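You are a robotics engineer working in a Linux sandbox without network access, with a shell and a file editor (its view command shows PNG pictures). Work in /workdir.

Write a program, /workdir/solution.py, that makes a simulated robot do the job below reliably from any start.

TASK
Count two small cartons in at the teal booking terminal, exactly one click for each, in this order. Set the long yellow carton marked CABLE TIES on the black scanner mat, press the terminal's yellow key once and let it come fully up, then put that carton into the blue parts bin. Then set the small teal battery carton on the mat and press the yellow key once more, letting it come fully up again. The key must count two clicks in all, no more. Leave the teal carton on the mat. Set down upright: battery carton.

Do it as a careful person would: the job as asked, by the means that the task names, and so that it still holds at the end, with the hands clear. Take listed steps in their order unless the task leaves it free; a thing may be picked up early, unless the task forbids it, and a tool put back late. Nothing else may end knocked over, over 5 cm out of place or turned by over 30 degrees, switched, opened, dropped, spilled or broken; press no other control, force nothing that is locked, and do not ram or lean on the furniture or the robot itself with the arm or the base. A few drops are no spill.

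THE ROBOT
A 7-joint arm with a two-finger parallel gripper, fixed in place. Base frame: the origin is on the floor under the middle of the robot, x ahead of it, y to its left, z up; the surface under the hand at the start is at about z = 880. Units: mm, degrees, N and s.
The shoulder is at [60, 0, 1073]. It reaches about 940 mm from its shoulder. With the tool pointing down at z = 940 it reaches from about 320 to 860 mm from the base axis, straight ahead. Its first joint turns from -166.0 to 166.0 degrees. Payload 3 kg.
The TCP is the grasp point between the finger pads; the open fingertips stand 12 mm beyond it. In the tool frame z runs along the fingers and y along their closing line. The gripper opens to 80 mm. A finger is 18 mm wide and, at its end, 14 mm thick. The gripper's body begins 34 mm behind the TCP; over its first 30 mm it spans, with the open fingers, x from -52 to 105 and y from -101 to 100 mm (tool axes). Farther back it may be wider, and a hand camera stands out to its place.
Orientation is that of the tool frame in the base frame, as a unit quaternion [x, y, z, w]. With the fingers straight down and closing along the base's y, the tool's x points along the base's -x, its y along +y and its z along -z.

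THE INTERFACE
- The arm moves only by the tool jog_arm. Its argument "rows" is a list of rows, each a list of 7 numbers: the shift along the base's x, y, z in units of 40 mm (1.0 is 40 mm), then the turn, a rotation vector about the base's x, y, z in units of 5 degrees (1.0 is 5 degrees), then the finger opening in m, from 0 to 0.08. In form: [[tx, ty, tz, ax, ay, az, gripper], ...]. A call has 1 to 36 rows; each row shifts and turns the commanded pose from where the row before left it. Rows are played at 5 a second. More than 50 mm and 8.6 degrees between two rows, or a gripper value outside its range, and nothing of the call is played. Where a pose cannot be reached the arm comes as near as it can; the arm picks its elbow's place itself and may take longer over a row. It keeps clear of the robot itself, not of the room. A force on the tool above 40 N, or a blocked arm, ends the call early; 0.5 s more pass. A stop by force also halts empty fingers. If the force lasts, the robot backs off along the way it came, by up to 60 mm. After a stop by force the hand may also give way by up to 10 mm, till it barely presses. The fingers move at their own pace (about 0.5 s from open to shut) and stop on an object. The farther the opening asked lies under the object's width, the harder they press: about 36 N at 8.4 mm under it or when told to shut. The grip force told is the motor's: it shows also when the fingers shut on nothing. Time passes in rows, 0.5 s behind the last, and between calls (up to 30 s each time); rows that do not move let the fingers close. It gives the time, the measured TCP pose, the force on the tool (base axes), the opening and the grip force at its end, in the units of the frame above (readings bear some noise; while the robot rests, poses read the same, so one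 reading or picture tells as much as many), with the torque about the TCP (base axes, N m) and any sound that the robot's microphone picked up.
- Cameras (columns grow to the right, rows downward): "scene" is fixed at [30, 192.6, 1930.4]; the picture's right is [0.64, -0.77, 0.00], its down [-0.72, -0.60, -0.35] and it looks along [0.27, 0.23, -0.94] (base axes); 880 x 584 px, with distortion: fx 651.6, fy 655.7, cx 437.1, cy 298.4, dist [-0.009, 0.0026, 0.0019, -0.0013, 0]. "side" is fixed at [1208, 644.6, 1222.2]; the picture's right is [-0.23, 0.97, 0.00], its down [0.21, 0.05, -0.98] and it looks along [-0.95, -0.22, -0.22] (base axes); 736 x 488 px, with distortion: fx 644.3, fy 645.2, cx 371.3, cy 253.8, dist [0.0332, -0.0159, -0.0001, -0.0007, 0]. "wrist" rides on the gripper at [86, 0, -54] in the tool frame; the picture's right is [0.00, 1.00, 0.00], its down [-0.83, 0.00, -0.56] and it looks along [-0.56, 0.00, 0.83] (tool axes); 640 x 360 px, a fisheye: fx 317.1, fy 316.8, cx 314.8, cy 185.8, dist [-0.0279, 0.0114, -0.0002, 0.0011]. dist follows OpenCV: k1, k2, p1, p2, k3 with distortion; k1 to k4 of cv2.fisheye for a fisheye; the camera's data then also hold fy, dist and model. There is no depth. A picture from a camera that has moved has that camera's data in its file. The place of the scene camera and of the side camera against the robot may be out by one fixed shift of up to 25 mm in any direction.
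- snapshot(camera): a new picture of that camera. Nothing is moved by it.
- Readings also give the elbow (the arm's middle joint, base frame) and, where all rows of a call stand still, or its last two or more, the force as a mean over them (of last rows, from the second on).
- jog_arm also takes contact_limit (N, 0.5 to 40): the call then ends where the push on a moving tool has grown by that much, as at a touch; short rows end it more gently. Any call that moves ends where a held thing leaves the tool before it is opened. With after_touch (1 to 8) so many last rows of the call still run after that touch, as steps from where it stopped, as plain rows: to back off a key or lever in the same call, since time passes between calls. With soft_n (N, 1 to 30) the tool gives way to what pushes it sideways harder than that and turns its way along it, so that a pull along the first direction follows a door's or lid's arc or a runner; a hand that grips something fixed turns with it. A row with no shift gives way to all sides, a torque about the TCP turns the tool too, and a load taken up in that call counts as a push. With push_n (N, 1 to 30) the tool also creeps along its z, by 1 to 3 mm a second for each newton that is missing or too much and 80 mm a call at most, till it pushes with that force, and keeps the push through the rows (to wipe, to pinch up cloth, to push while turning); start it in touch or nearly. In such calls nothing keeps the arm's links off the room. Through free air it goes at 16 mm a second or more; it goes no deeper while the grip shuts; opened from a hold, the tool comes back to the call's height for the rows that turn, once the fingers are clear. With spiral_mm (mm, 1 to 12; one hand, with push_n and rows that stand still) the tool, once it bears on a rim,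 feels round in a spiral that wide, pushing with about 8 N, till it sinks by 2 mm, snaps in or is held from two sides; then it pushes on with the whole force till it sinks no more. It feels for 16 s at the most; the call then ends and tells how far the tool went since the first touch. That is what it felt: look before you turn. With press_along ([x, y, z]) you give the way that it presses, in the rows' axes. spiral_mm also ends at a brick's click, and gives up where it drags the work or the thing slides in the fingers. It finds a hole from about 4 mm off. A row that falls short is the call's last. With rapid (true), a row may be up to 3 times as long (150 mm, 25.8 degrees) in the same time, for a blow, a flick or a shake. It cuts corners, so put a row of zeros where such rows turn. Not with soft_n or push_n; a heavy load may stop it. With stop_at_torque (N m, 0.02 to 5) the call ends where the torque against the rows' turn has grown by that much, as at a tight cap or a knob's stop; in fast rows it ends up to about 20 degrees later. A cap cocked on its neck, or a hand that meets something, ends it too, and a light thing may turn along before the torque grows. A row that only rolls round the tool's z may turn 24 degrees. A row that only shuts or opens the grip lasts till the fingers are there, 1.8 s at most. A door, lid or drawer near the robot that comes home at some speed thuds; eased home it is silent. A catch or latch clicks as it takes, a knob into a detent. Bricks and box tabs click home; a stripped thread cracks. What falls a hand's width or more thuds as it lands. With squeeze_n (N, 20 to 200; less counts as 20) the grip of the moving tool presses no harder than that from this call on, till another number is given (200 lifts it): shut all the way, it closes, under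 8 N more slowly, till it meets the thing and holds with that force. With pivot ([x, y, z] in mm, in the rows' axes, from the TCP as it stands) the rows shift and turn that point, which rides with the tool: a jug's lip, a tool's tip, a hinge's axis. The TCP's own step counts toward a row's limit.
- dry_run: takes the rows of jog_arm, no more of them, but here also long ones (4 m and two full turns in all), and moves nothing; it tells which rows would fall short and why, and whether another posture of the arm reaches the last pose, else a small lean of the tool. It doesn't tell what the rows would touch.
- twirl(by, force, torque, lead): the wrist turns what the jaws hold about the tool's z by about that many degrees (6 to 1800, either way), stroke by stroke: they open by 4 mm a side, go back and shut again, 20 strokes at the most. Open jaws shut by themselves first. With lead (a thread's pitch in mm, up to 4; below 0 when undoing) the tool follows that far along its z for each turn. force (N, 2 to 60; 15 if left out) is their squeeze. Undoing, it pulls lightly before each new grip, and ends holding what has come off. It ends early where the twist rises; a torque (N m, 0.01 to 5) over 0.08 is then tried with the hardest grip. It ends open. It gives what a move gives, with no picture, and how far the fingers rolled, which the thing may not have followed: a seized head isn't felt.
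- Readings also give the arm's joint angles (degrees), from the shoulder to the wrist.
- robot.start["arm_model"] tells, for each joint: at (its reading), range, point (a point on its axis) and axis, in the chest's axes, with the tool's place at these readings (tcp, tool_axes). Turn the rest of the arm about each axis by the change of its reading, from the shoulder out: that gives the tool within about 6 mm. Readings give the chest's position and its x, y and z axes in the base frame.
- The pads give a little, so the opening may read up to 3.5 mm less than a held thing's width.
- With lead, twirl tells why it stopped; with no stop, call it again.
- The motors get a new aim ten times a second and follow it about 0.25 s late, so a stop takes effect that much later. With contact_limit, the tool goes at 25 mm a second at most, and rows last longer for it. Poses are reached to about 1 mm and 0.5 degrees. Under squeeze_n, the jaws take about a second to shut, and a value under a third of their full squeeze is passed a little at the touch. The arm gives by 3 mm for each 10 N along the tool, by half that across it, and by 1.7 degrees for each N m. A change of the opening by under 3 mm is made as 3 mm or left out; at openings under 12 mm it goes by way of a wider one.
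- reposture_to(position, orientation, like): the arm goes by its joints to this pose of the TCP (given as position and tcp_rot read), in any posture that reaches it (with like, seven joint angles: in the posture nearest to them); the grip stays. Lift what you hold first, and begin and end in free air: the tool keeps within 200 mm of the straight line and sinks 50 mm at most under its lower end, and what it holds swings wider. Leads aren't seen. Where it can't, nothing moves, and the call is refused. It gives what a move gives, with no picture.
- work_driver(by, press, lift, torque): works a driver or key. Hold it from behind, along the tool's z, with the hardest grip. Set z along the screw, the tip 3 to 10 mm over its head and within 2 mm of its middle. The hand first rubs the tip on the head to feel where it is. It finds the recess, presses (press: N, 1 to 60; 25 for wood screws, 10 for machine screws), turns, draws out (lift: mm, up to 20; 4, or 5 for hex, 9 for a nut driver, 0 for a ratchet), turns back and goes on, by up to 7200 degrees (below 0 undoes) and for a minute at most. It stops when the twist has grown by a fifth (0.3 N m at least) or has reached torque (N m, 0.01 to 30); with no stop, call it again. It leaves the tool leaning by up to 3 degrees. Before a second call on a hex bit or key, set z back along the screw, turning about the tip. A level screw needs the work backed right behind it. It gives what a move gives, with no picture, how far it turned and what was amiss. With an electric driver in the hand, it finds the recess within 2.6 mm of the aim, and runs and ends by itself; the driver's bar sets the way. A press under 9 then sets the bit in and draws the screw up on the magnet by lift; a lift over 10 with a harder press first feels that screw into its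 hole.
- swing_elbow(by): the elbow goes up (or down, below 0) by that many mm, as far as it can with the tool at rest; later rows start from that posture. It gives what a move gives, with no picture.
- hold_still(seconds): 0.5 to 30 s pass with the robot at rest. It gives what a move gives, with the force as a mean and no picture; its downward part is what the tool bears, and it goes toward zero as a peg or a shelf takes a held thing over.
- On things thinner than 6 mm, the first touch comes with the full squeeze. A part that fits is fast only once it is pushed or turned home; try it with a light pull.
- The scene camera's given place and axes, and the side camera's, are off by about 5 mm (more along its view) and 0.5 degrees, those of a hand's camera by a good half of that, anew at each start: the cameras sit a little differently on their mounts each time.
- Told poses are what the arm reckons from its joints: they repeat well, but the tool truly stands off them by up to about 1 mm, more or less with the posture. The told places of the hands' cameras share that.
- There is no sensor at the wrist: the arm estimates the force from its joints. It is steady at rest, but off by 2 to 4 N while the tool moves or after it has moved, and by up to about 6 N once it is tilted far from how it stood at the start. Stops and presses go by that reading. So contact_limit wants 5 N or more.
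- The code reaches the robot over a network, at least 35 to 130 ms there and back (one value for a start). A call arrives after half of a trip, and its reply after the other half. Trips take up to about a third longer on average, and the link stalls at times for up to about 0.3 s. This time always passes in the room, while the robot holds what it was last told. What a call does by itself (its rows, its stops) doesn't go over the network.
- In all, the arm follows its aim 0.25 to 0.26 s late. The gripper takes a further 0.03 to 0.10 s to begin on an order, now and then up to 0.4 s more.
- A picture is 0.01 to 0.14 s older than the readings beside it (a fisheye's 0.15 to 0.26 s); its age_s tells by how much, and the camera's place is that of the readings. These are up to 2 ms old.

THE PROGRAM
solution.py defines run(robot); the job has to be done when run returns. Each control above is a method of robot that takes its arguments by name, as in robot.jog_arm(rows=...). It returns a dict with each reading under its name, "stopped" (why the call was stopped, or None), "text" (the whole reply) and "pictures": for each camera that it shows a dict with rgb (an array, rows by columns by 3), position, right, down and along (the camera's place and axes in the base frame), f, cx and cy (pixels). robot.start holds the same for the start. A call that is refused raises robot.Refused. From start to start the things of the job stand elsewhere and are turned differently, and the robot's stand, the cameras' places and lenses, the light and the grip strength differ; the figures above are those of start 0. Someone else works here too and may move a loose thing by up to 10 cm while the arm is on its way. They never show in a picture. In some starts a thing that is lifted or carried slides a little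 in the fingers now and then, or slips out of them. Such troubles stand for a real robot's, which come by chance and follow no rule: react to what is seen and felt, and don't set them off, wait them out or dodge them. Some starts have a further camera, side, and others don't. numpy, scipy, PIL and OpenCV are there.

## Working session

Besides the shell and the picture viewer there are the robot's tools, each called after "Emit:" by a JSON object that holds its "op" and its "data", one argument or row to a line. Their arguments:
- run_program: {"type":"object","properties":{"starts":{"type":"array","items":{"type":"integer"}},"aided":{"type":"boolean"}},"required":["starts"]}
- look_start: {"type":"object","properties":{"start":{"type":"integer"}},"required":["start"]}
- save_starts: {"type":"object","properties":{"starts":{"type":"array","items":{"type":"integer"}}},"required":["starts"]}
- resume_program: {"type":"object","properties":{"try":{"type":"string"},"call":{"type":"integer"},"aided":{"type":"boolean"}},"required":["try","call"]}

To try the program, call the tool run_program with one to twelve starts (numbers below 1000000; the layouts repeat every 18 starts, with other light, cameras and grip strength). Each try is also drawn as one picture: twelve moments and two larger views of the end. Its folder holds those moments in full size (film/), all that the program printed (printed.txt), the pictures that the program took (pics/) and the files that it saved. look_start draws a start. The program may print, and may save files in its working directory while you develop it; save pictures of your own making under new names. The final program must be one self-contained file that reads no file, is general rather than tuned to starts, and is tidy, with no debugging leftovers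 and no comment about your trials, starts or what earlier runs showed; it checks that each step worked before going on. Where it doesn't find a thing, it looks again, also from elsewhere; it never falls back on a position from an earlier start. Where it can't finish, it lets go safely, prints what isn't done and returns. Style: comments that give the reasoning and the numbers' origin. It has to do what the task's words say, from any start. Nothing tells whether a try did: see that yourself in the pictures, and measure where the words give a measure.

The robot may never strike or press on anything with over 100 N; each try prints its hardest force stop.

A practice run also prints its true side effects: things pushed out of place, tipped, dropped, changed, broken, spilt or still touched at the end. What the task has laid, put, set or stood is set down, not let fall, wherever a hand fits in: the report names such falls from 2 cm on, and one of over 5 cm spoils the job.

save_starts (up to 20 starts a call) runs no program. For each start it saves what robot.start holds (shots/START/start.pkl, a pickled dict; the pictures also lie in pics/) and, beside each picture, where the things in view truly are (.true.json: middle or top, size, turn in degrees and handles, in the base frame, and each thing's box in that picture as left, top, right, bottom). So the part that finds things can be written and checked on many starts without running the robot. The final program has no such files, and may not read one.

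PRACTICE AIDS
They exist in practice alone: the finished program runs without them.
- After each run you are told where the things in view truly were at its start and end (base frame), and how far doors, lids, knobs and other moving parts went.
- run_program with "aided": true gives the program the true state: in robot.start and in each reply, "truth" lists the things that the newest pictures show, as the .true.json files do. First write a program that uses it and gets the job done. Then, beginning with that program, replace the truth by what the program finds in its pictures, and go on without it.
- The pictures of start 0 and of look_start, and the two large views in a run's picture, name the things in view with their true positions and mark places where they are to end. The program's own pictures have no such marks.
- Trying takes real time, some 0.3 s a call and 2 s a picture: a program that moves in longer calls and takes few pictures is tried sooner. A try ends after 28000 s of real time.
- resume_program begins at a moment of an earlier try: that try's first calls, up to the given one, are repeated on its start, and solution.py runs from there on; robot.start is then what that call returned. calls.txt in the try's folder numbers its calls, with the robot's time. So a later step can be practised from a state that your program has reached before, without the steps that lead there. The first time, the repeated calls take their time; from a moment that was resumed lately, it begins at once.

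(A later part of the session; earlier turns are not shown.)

View /workdir/v/m0.png

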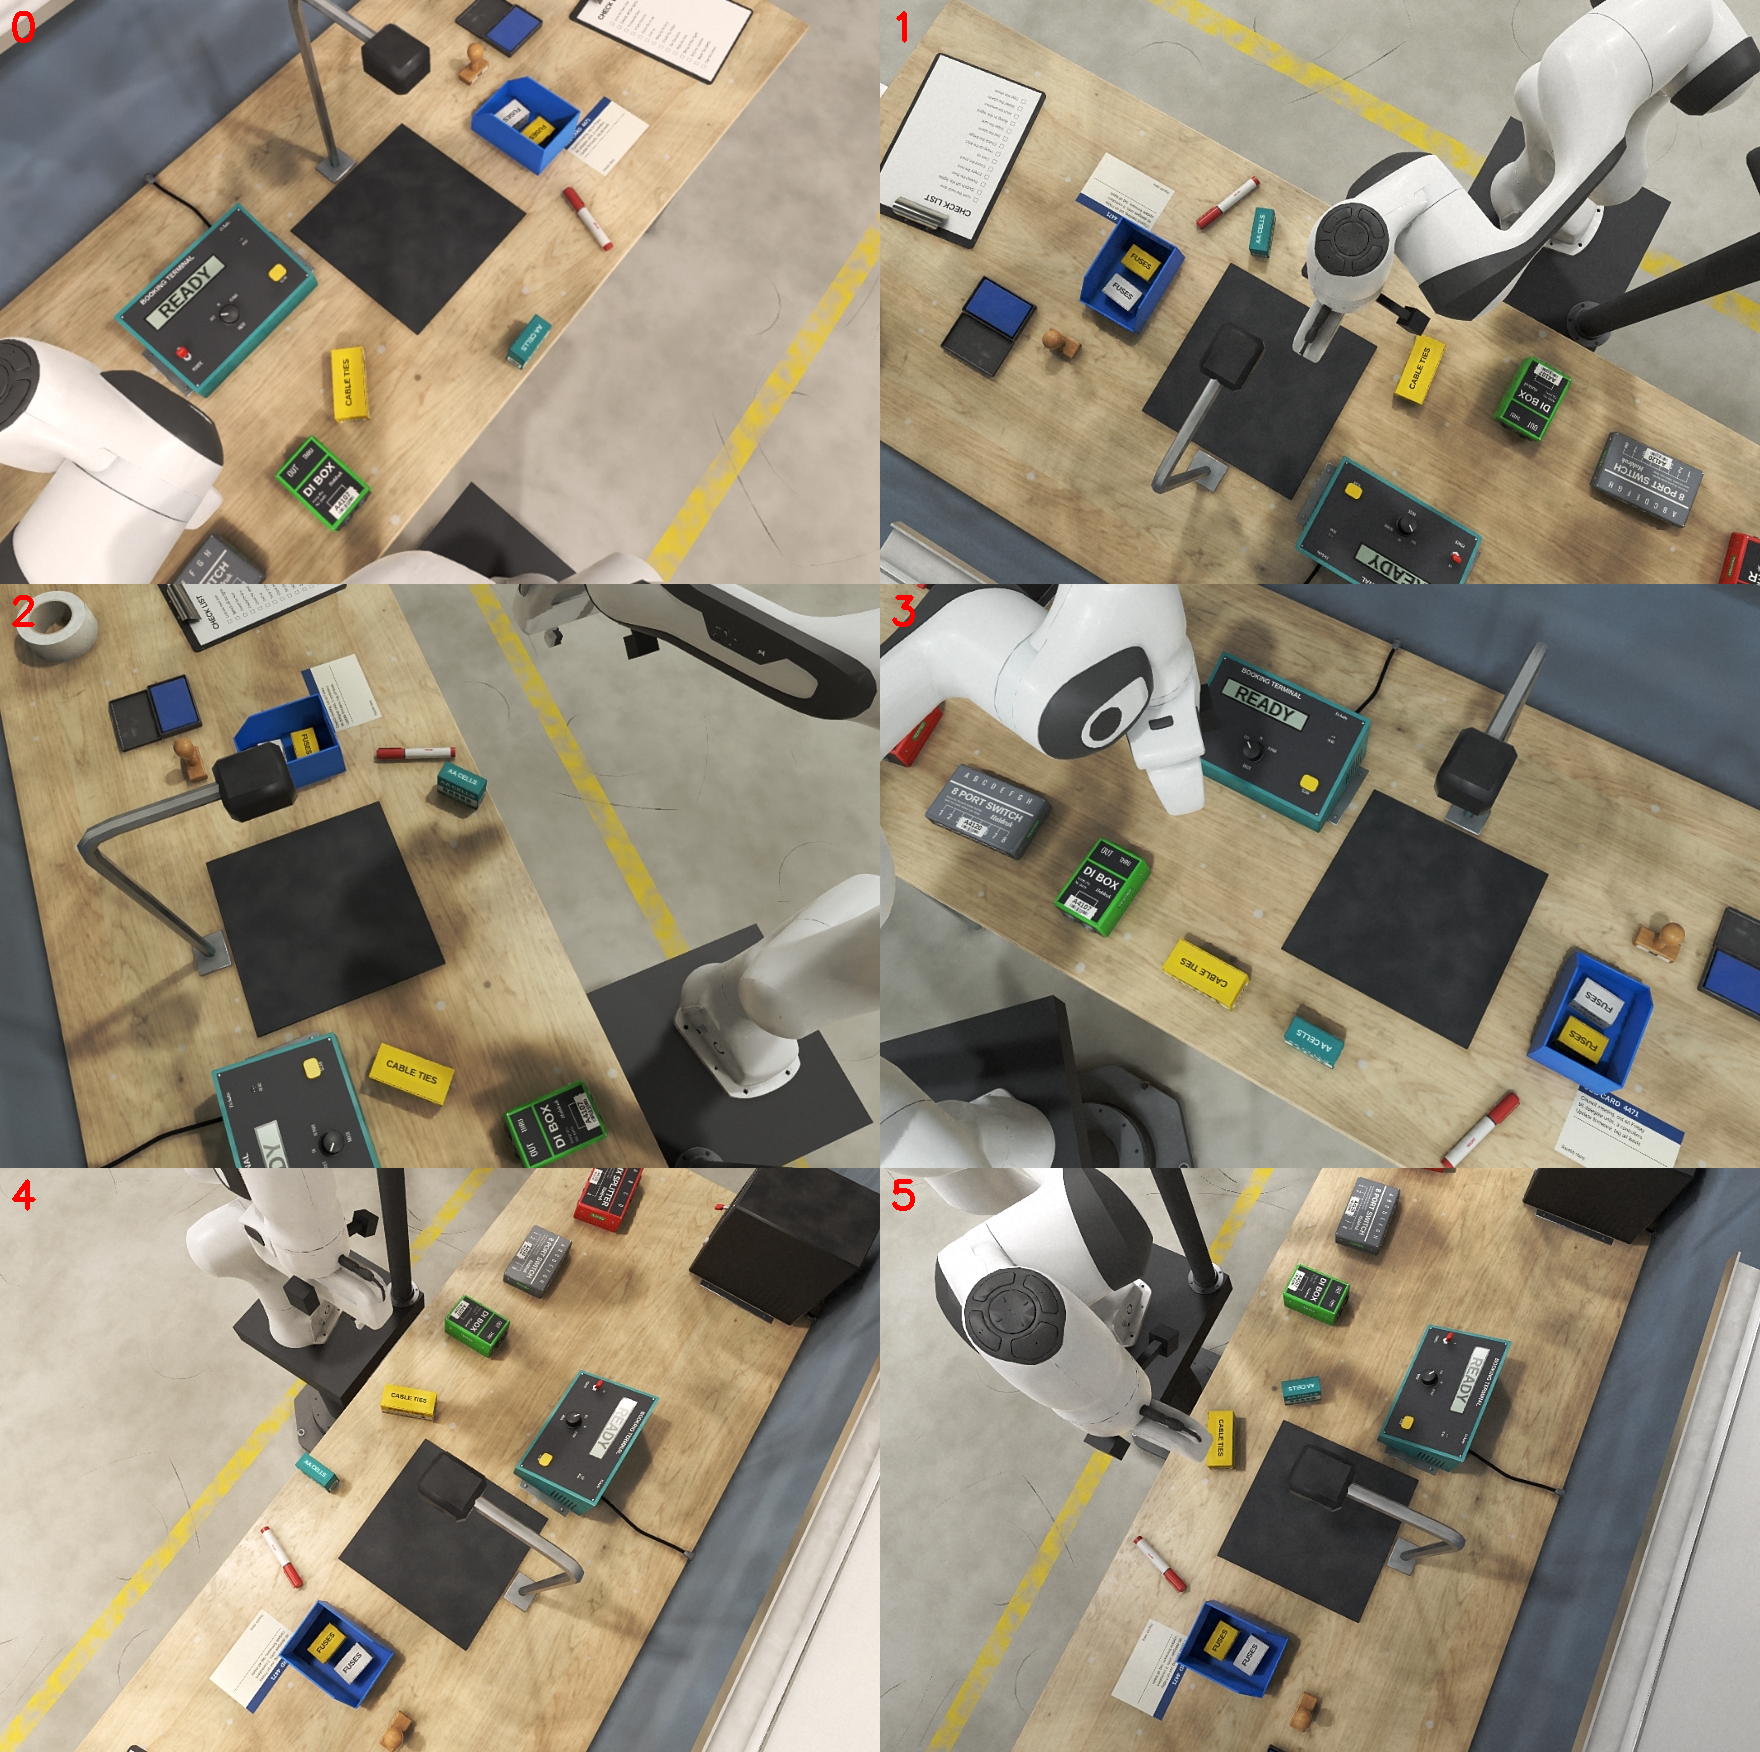

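View /workdir/v/m1.png

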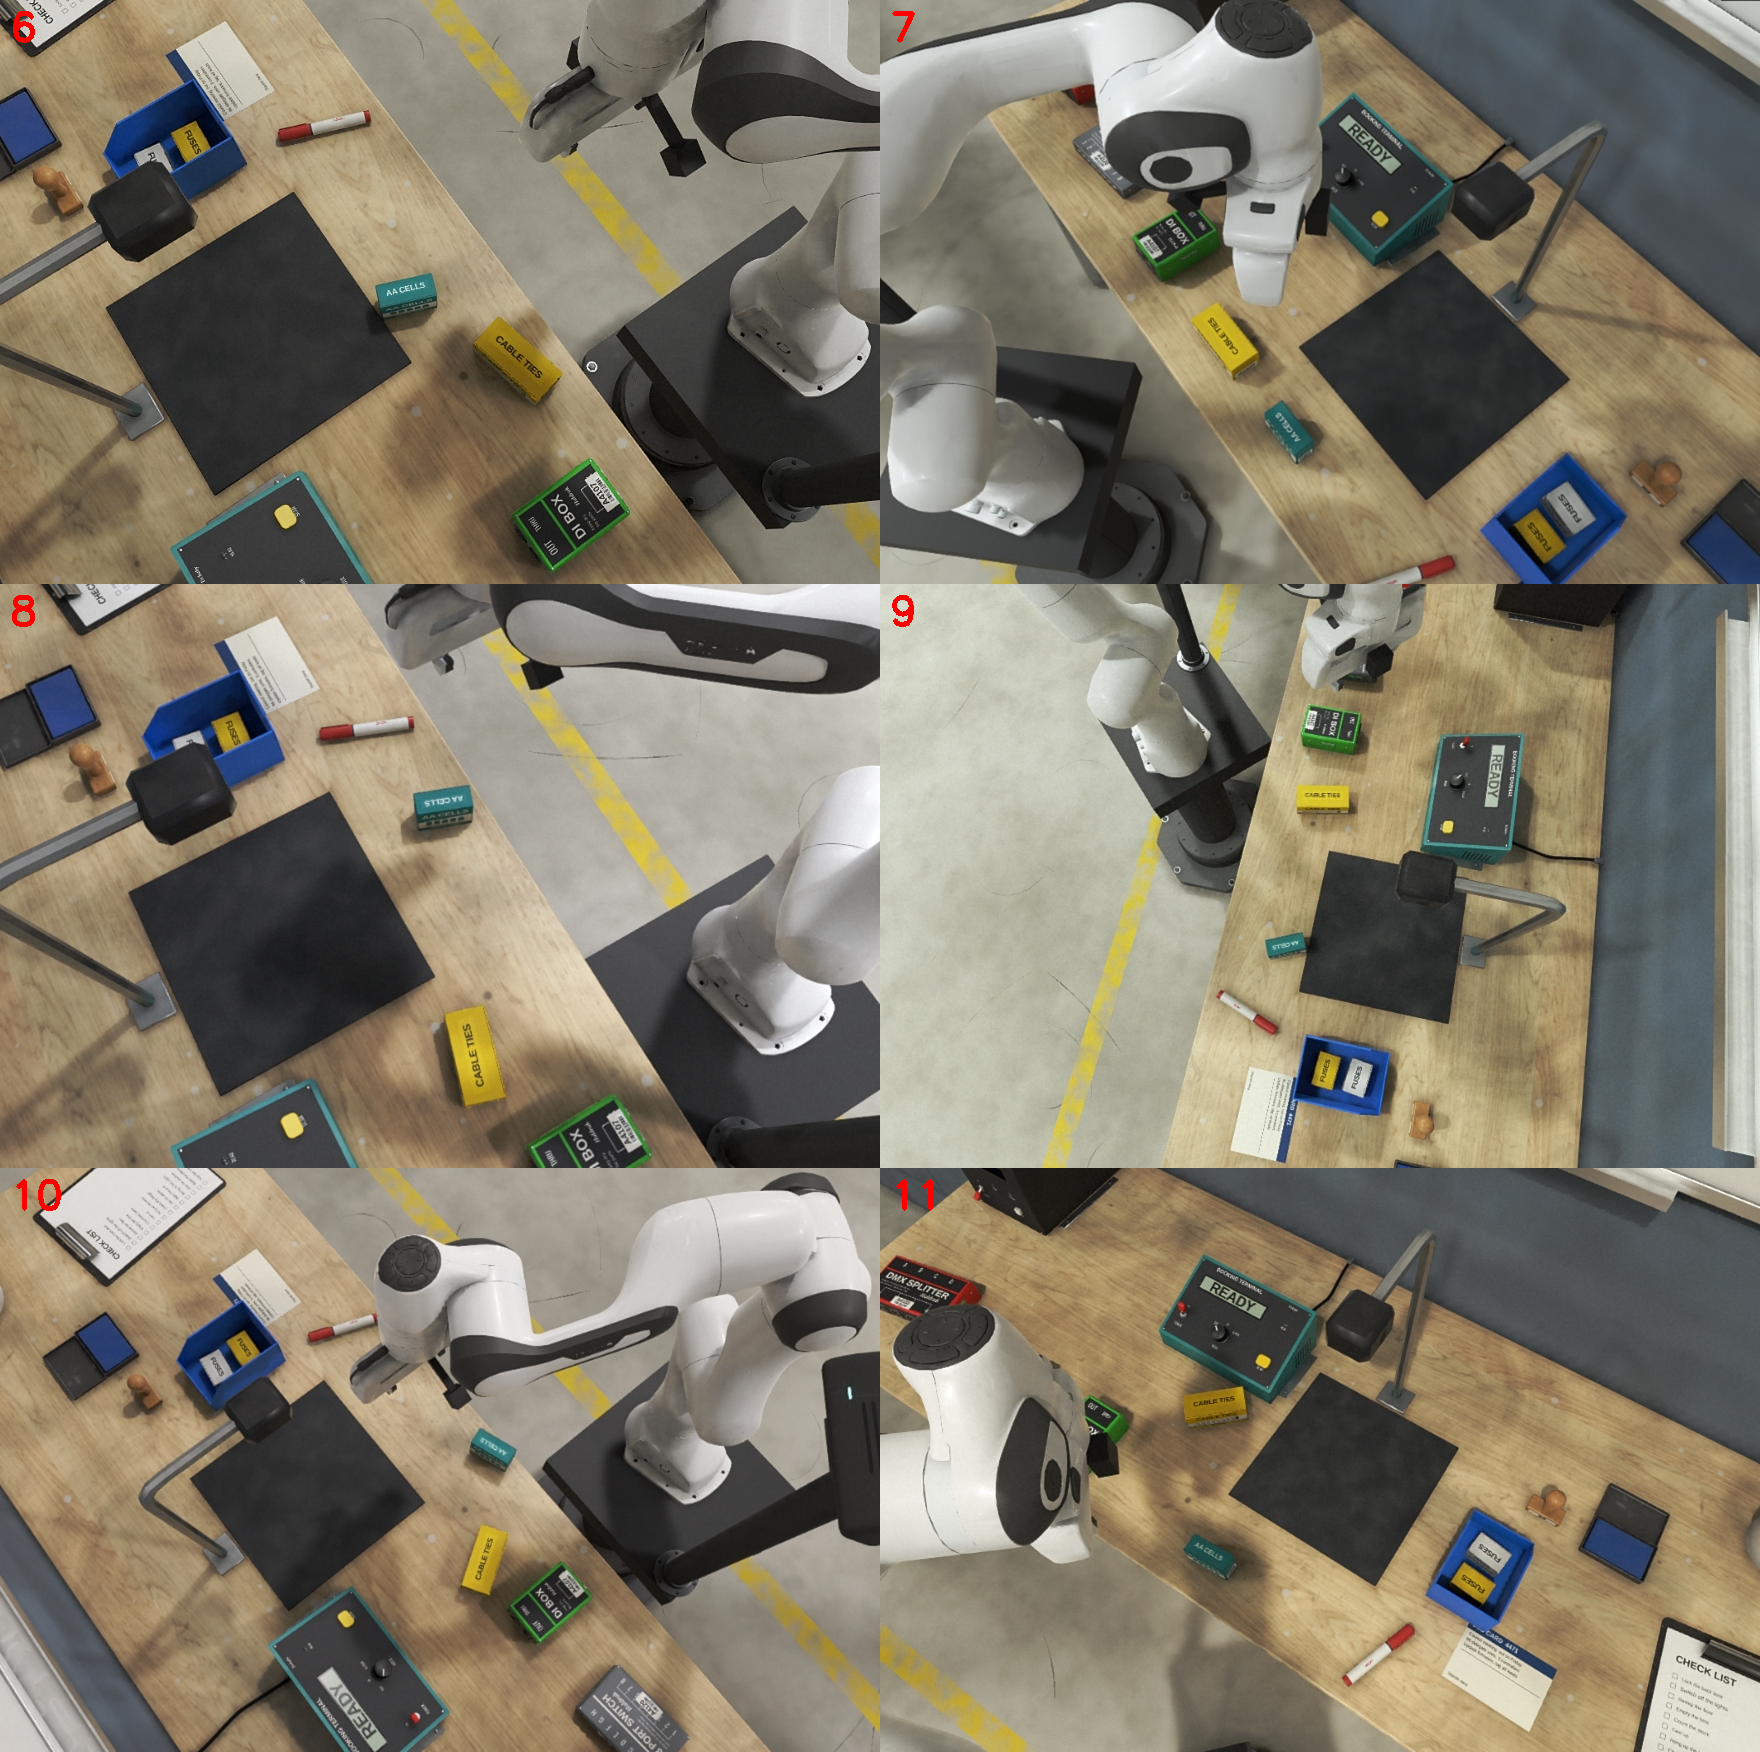

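View /workdir/v/m2.png

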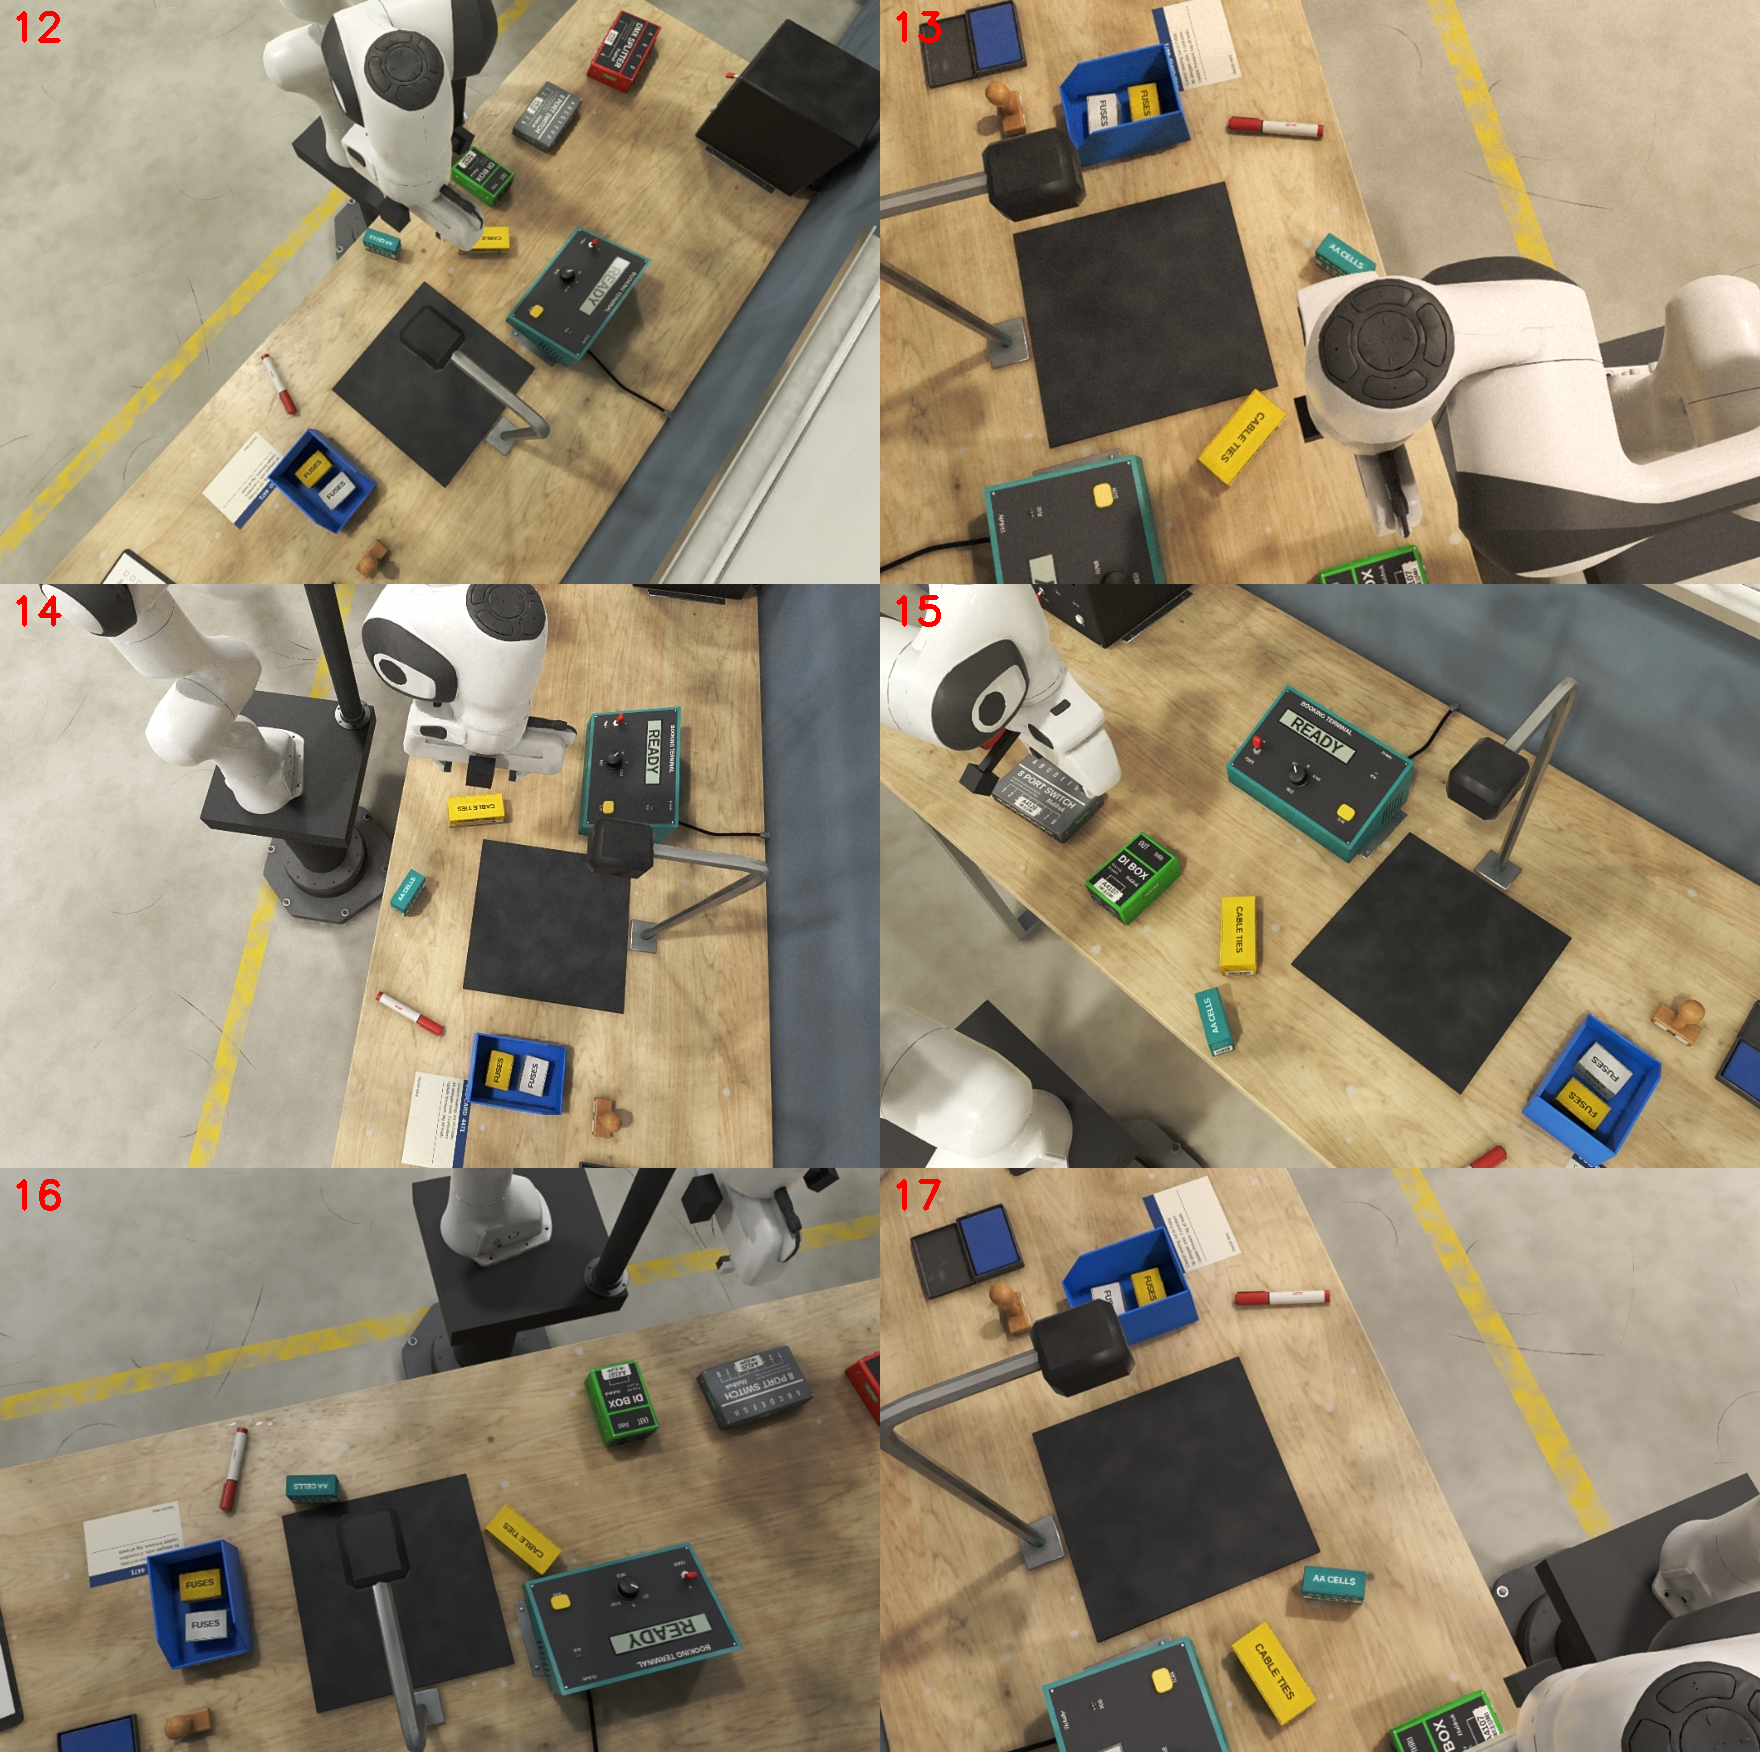

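```bash
cd /workdir; python3 -c "
import cv2, numpy as np
L=[2,3,4,5,9,12,13,16]
ims=[cv2.imread(f'shots/{s}/pics/000_side.png') for s in L]
for i,im in zip(L,ims): cv2.putText(im,str(i),(10,40),0,1.3,(0,0,255),3)
cv2.imwrite('v/s0.png',np.vstack([np.hstack(ims[i:i+2]) for i in (0,2,4,6)]))
L=[1,3,5,8,11,13,14,16]
ims=[cv2.imread(f'shots/{s}/pics/000_wrist.png') for s in L]
for i,im in zip(L,ims): cv2.putText(im,str(i),(10,40),0,1.3,(0,0,255),3)
cv2.imwrite('v/w0.png',np.vstack([np.hstack(ims[i:i+2]) for i in (0,2,4,6)]))
"
```

```text
(no output)
```

View /workdir/v/s0.png

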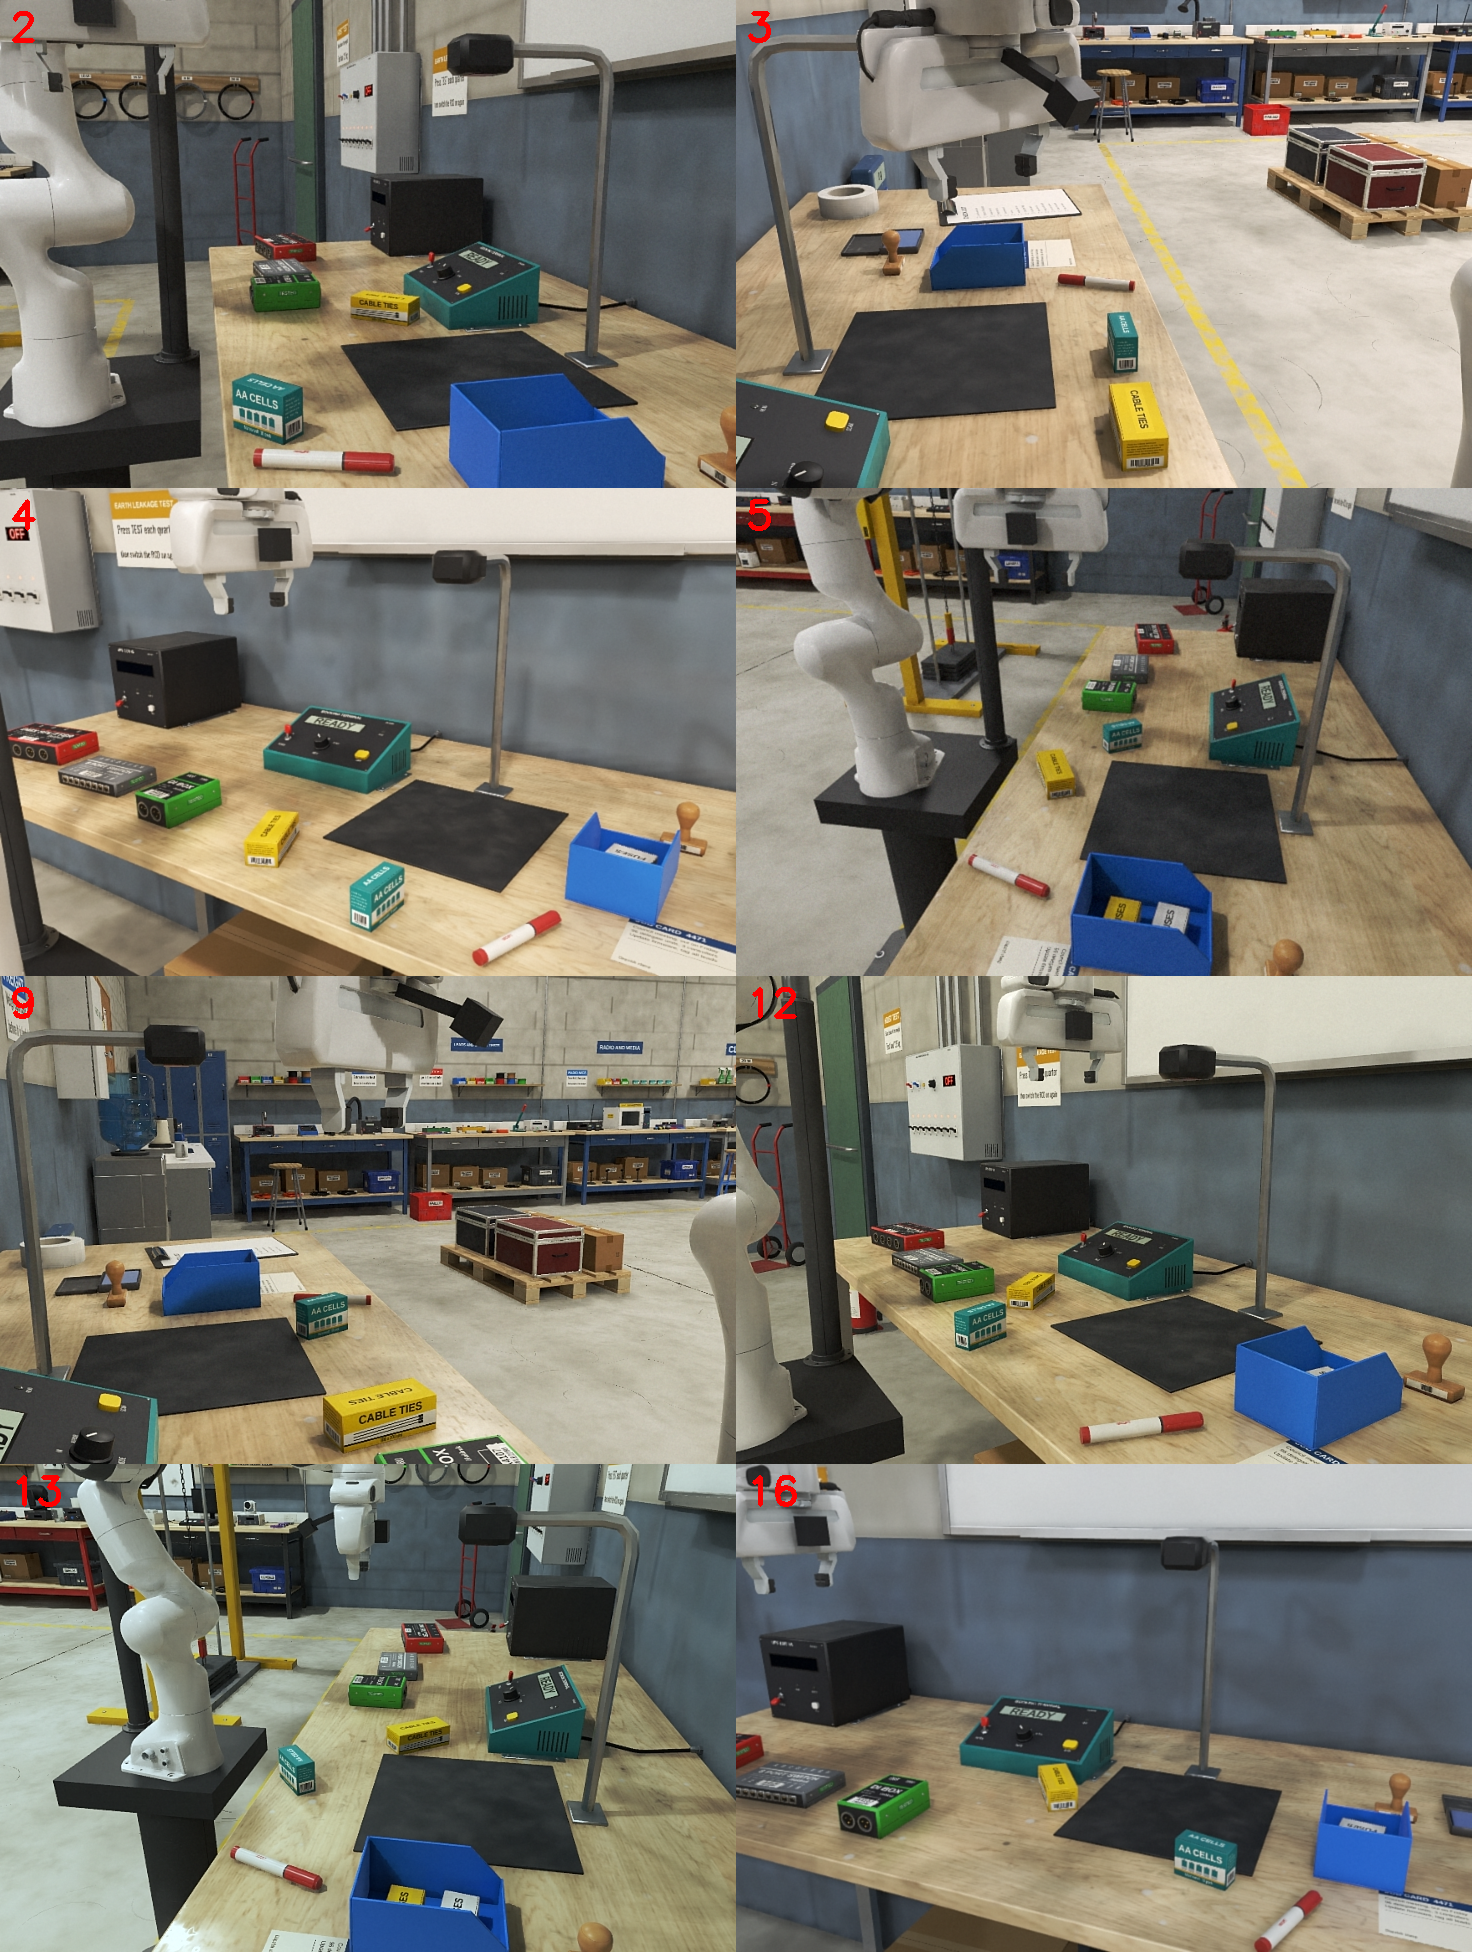

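View /workdir/v/w0.png

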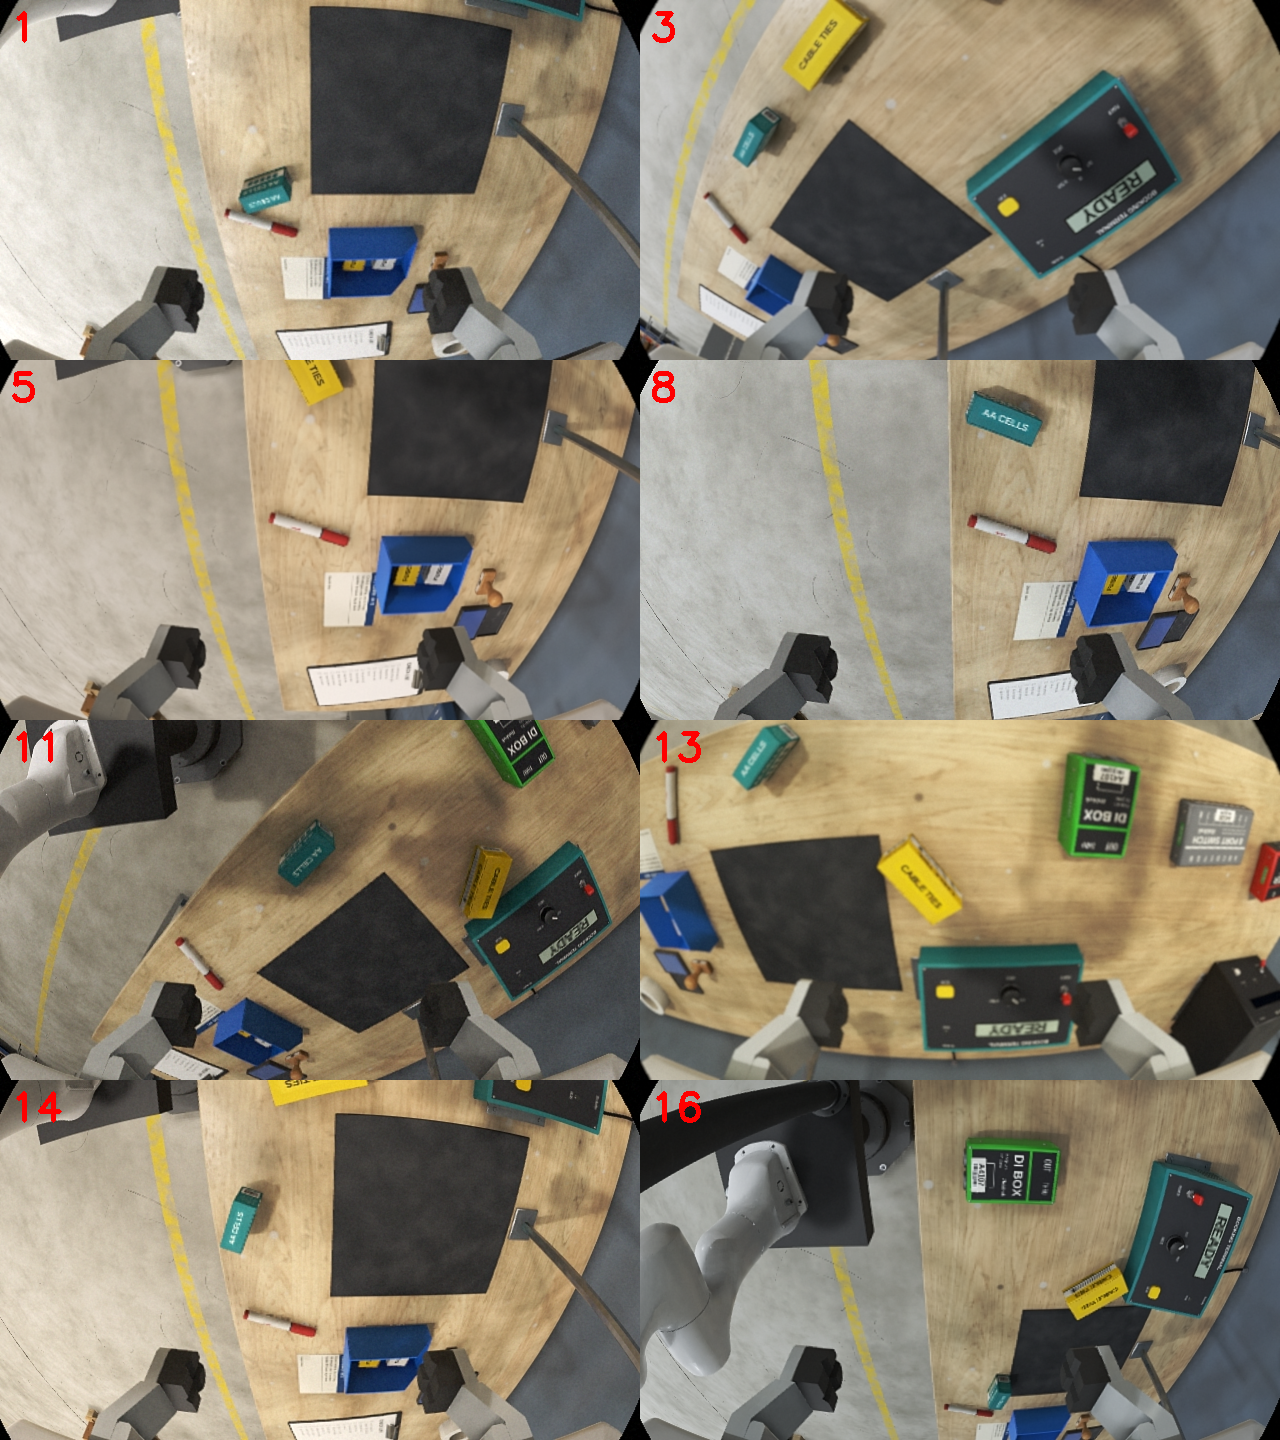

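```bash
cd /workdir; mkdir -p dev; cat > dev/cam.py <<'E'
import numpy as np, cv2, pickle, json, glob
def proj(c,P):
    P=np.asarray(P,float).reshape(-1,3)-c['position']
    x=P@c['right'];y=P@c['down'];z=P@c['along'];d=c['dist']
    if c['model']=='fisheye':
        r=np.hypot(x,y)+1e-9;t=np.arctan2(r,z);t2=t*t
        s=t*(1+t2*(d[0]+t2*(d[1]+t2*(d[2]+t2*d[3]))))/r
        a,b=x*s,y*s
    else:
        x=x/z;y=y/z;r2=x*x+y*y;k=1+r2*(d[0]+r2*(d[1]+r2*d[4]))
        a=x*k+2*d[2]*x*y+d[3]*(r2+2*x*x);b=y*k+d[2]*(r2+2*y*y)+2*d[3]*x*y
    return np.stack([c['f']*a+c['cx'],c['fy']*b+c['cy']],1)
def load(s):
    d=pickle.load(open(f'/workdir/shots/{s}/start.pkl','rb'))
    th={}
    for f in glob.glob(f'/workdir/shots/{s}/pics/*.true.json'):
        for t in json.load(open(f))['things']: th[t['name']]=t
    return d,th
def frame(th):
    m=th['scanner mat'];a=np.radians(m['yaw'])
    R=np.array([[np.cos(a),-np.sin(a),0],[np.sin(a),np.cos(a),0],[0,0,1]])
    return np.array([m['top'][0],m['top'][1],0.]),R
def boxedges(lo,hi):
    import itertools
    C=np.array(list(itertools.product(*zip(lo,hi))),float)
    return [(C[i],C[j]) for i in range(8) for j in range(i) if bin(i^j).count('1')==1]
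def draw(im,c,edges,o,R,col,k=1):
    for a,b in edges:
        p=proj(c,o+np.linspace(a,b,12)@R.T)
        cv2.polylines(im,[((p+.5)*k*16-8).astype(np.int32)],False,col,1,cv2.LINE_AA,4)
E
cat > dev/g1.py <<'E'
from cam import *
for s in range(18):
    d,th=load(s);o,R=frame(th)
    print(s,'shoulder',np.round((np.array([60,0,0])-o)@R)[:2],'tcp',np.round((np.array(d['position'])-o)@R),end=' ')
    for n in ('cable tie box','battery box'):
        t=th[n];print(n[:3],np.round((np.array(t['centre'])-o)@R)[:2],(t['yaw']-th['scanner mat']['yaw'])%180,'r',round(np.hypot(t['centre'][0]-60,t['centre'][1])),end=' ')
    for n in ('parts bin','booking terminal scan key'):
        t=th[n];print(n[:3],'r',round(np.hypot(t['centre'][0]-60,t['centre'][1])),end=' ')
    print()
tiles=[]
for s,cn in [(2,'side'),(13,'side'),(4,'side'),(16,'side'),(9,'side'),(5,'side')]:
    d,th=load(s);o,R=frame(th);c=d['pictures'][cn]
    im=cv2.cvtColor(c['rgb'],cv2.COLOR_RGB2BGR).copy()
    draw(im,c,boxedges((-140,-140,880),(140,140,884)),o,R,(0,255,0))
    draw(im,c,boxedges((225,-118,880),(335,42,960)),o,R,(0,255,0))
    draw(im,c,boxedges((-35,-50,1265),(35,30,1315)),o,R,(0,0,255))
    draw(im,c,boxedges((-10,160,880),(10,180,1300)),o,R,(0,0,255))
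    draw(im,c,boxedges((-450,50,880),(-190,220,925)),o,R,(0,0,255))
    tiles.append(im)
cv2.imwrite('../v/a.png',np.vstack([np.hstack(tiles[i:i+2]) for i in (0,2,4)]))
E
cd dev; python3 g1.py
```

```text
0 shoulder [-360. -578.] tcp [-499. -105. 1218.] cab [-285. -126.] 47.0 r 458 bat [ -48. -300.] 3.0 r 418 par r 837 boo r 673 
1 shoulder [-260. -578.] tcp [ -76. -143. 1257.] cab [-231. -149.] 96.0 r 430 bat [ 123. -220.] 111.0 r 524 par r 764 boo r 661 
2 shoulder [-360. -578.] tcp [  86. -427. 1250.] cab [-285.  -43.] 48.0 r 540 bat [ 112. -284.] 40.0 r 556 par r 837 boo r 673 
3 shoulder [-378. -585.] tcp [-304.  -93. 1219.] cab [-220. -238.] 0.0 r 381 bat [ -40. -248.] 0.0 r 477 par r 856 boo r 684 
4 shoulder [-260. -628.] tcp [-132. -292. 1263.] cab [-190. -219.] 114.0 r 415 bat [  39. -280.] 88.0 r 459 par r 800 boo r 711 
5 shoulder [-210. -678.] tcp [  30. -231. 1270.] cab [ -55. -240.] 26.0 r 465 bat [-213. -138.] 124.0 r 540 par r 806 boo r 760 
6 shoulder [-360. -678.] tcp [-122. -416. 1204.] cab [-230. -261.] 12.0 r 437 bat [ -78. -192.] 69.0 r 562 par r 905 boo r 771 
7 shoulder [-277. -585.] tcp [-117. -191. 1249.] cab [-220. -238.] 0.0 r 352 bat [ -40. -247.] 0.0 r 413 par r 782 boo r 669 
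8 shoulder [-310. -578.] tcp [  54. -322. 1215.] cab [-262. -141.] 163.0 r 440 bat [  40. -269.] 70.0 r 467 par r 800 boo r 665 
9 shoulder [-378. -585.] tcp [-352. -144. 1213.] cab [-253. -185.] 101.0 r 419 bat [  70. -192.] 114.0 r 596 par r 856 boo r 684 
10 shoulder [-310. -628.] tcp [ -44. -219. 1193.] cab [-297. -162.] 122.0 r 466 bat [-156. -299.] 19.0 r 363 par r 834 boo r 714 
11 shoulder [ 173. -686.] tcp [-168. -318. 1233.] cab [-263.  -30.] 43.0 r 788 bat [ -99. -260.] 3.0 r 505 par r 657 boo r 866 
12 shoulder [-360. -578.] tcp [-126. -130. 1279.] cab [-298. -104.] 129.0 r 478 bat [-151. -268.] 109.0 r 374 par r 837 boo r 673 
13 shoulder [-320. -618.] tcp [-248. -211. 1200.] cab [-204.  -91.] 125.0 r 540 bat [ -20. -276.] 39.0 r 455 par r 835 boo r 706 
14 shoulder [-260. -678.] tcp [-109. -178. 1240.] cab [-201. -174.] 104.0 r 507 bat [  -9. -278.] 157.0 r 472 par r 837 boo r 761 
15 shoulder [-320. -568.] tcp [-436. -223. 1184.] cab [-232. -169.] 132.0 r 409 bat [-167. -289.] 148.0 r 318 par r 801 boo r 656 
16 shoulder [-310. -678.] tcp [-456. -277. 1258.] cab [-206.  -22.] 126.0 r 664 bat [  90. -174.] 168.0 r 643 par r 870 boo r 764 
17 shoulder [-360. -678.] tcp [-419. -219. 1243.] cab [-269.  -40.] 12.0 r 644 bat [-200. -147.] 62.0 r 555 par r 905 boo r 771 
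```

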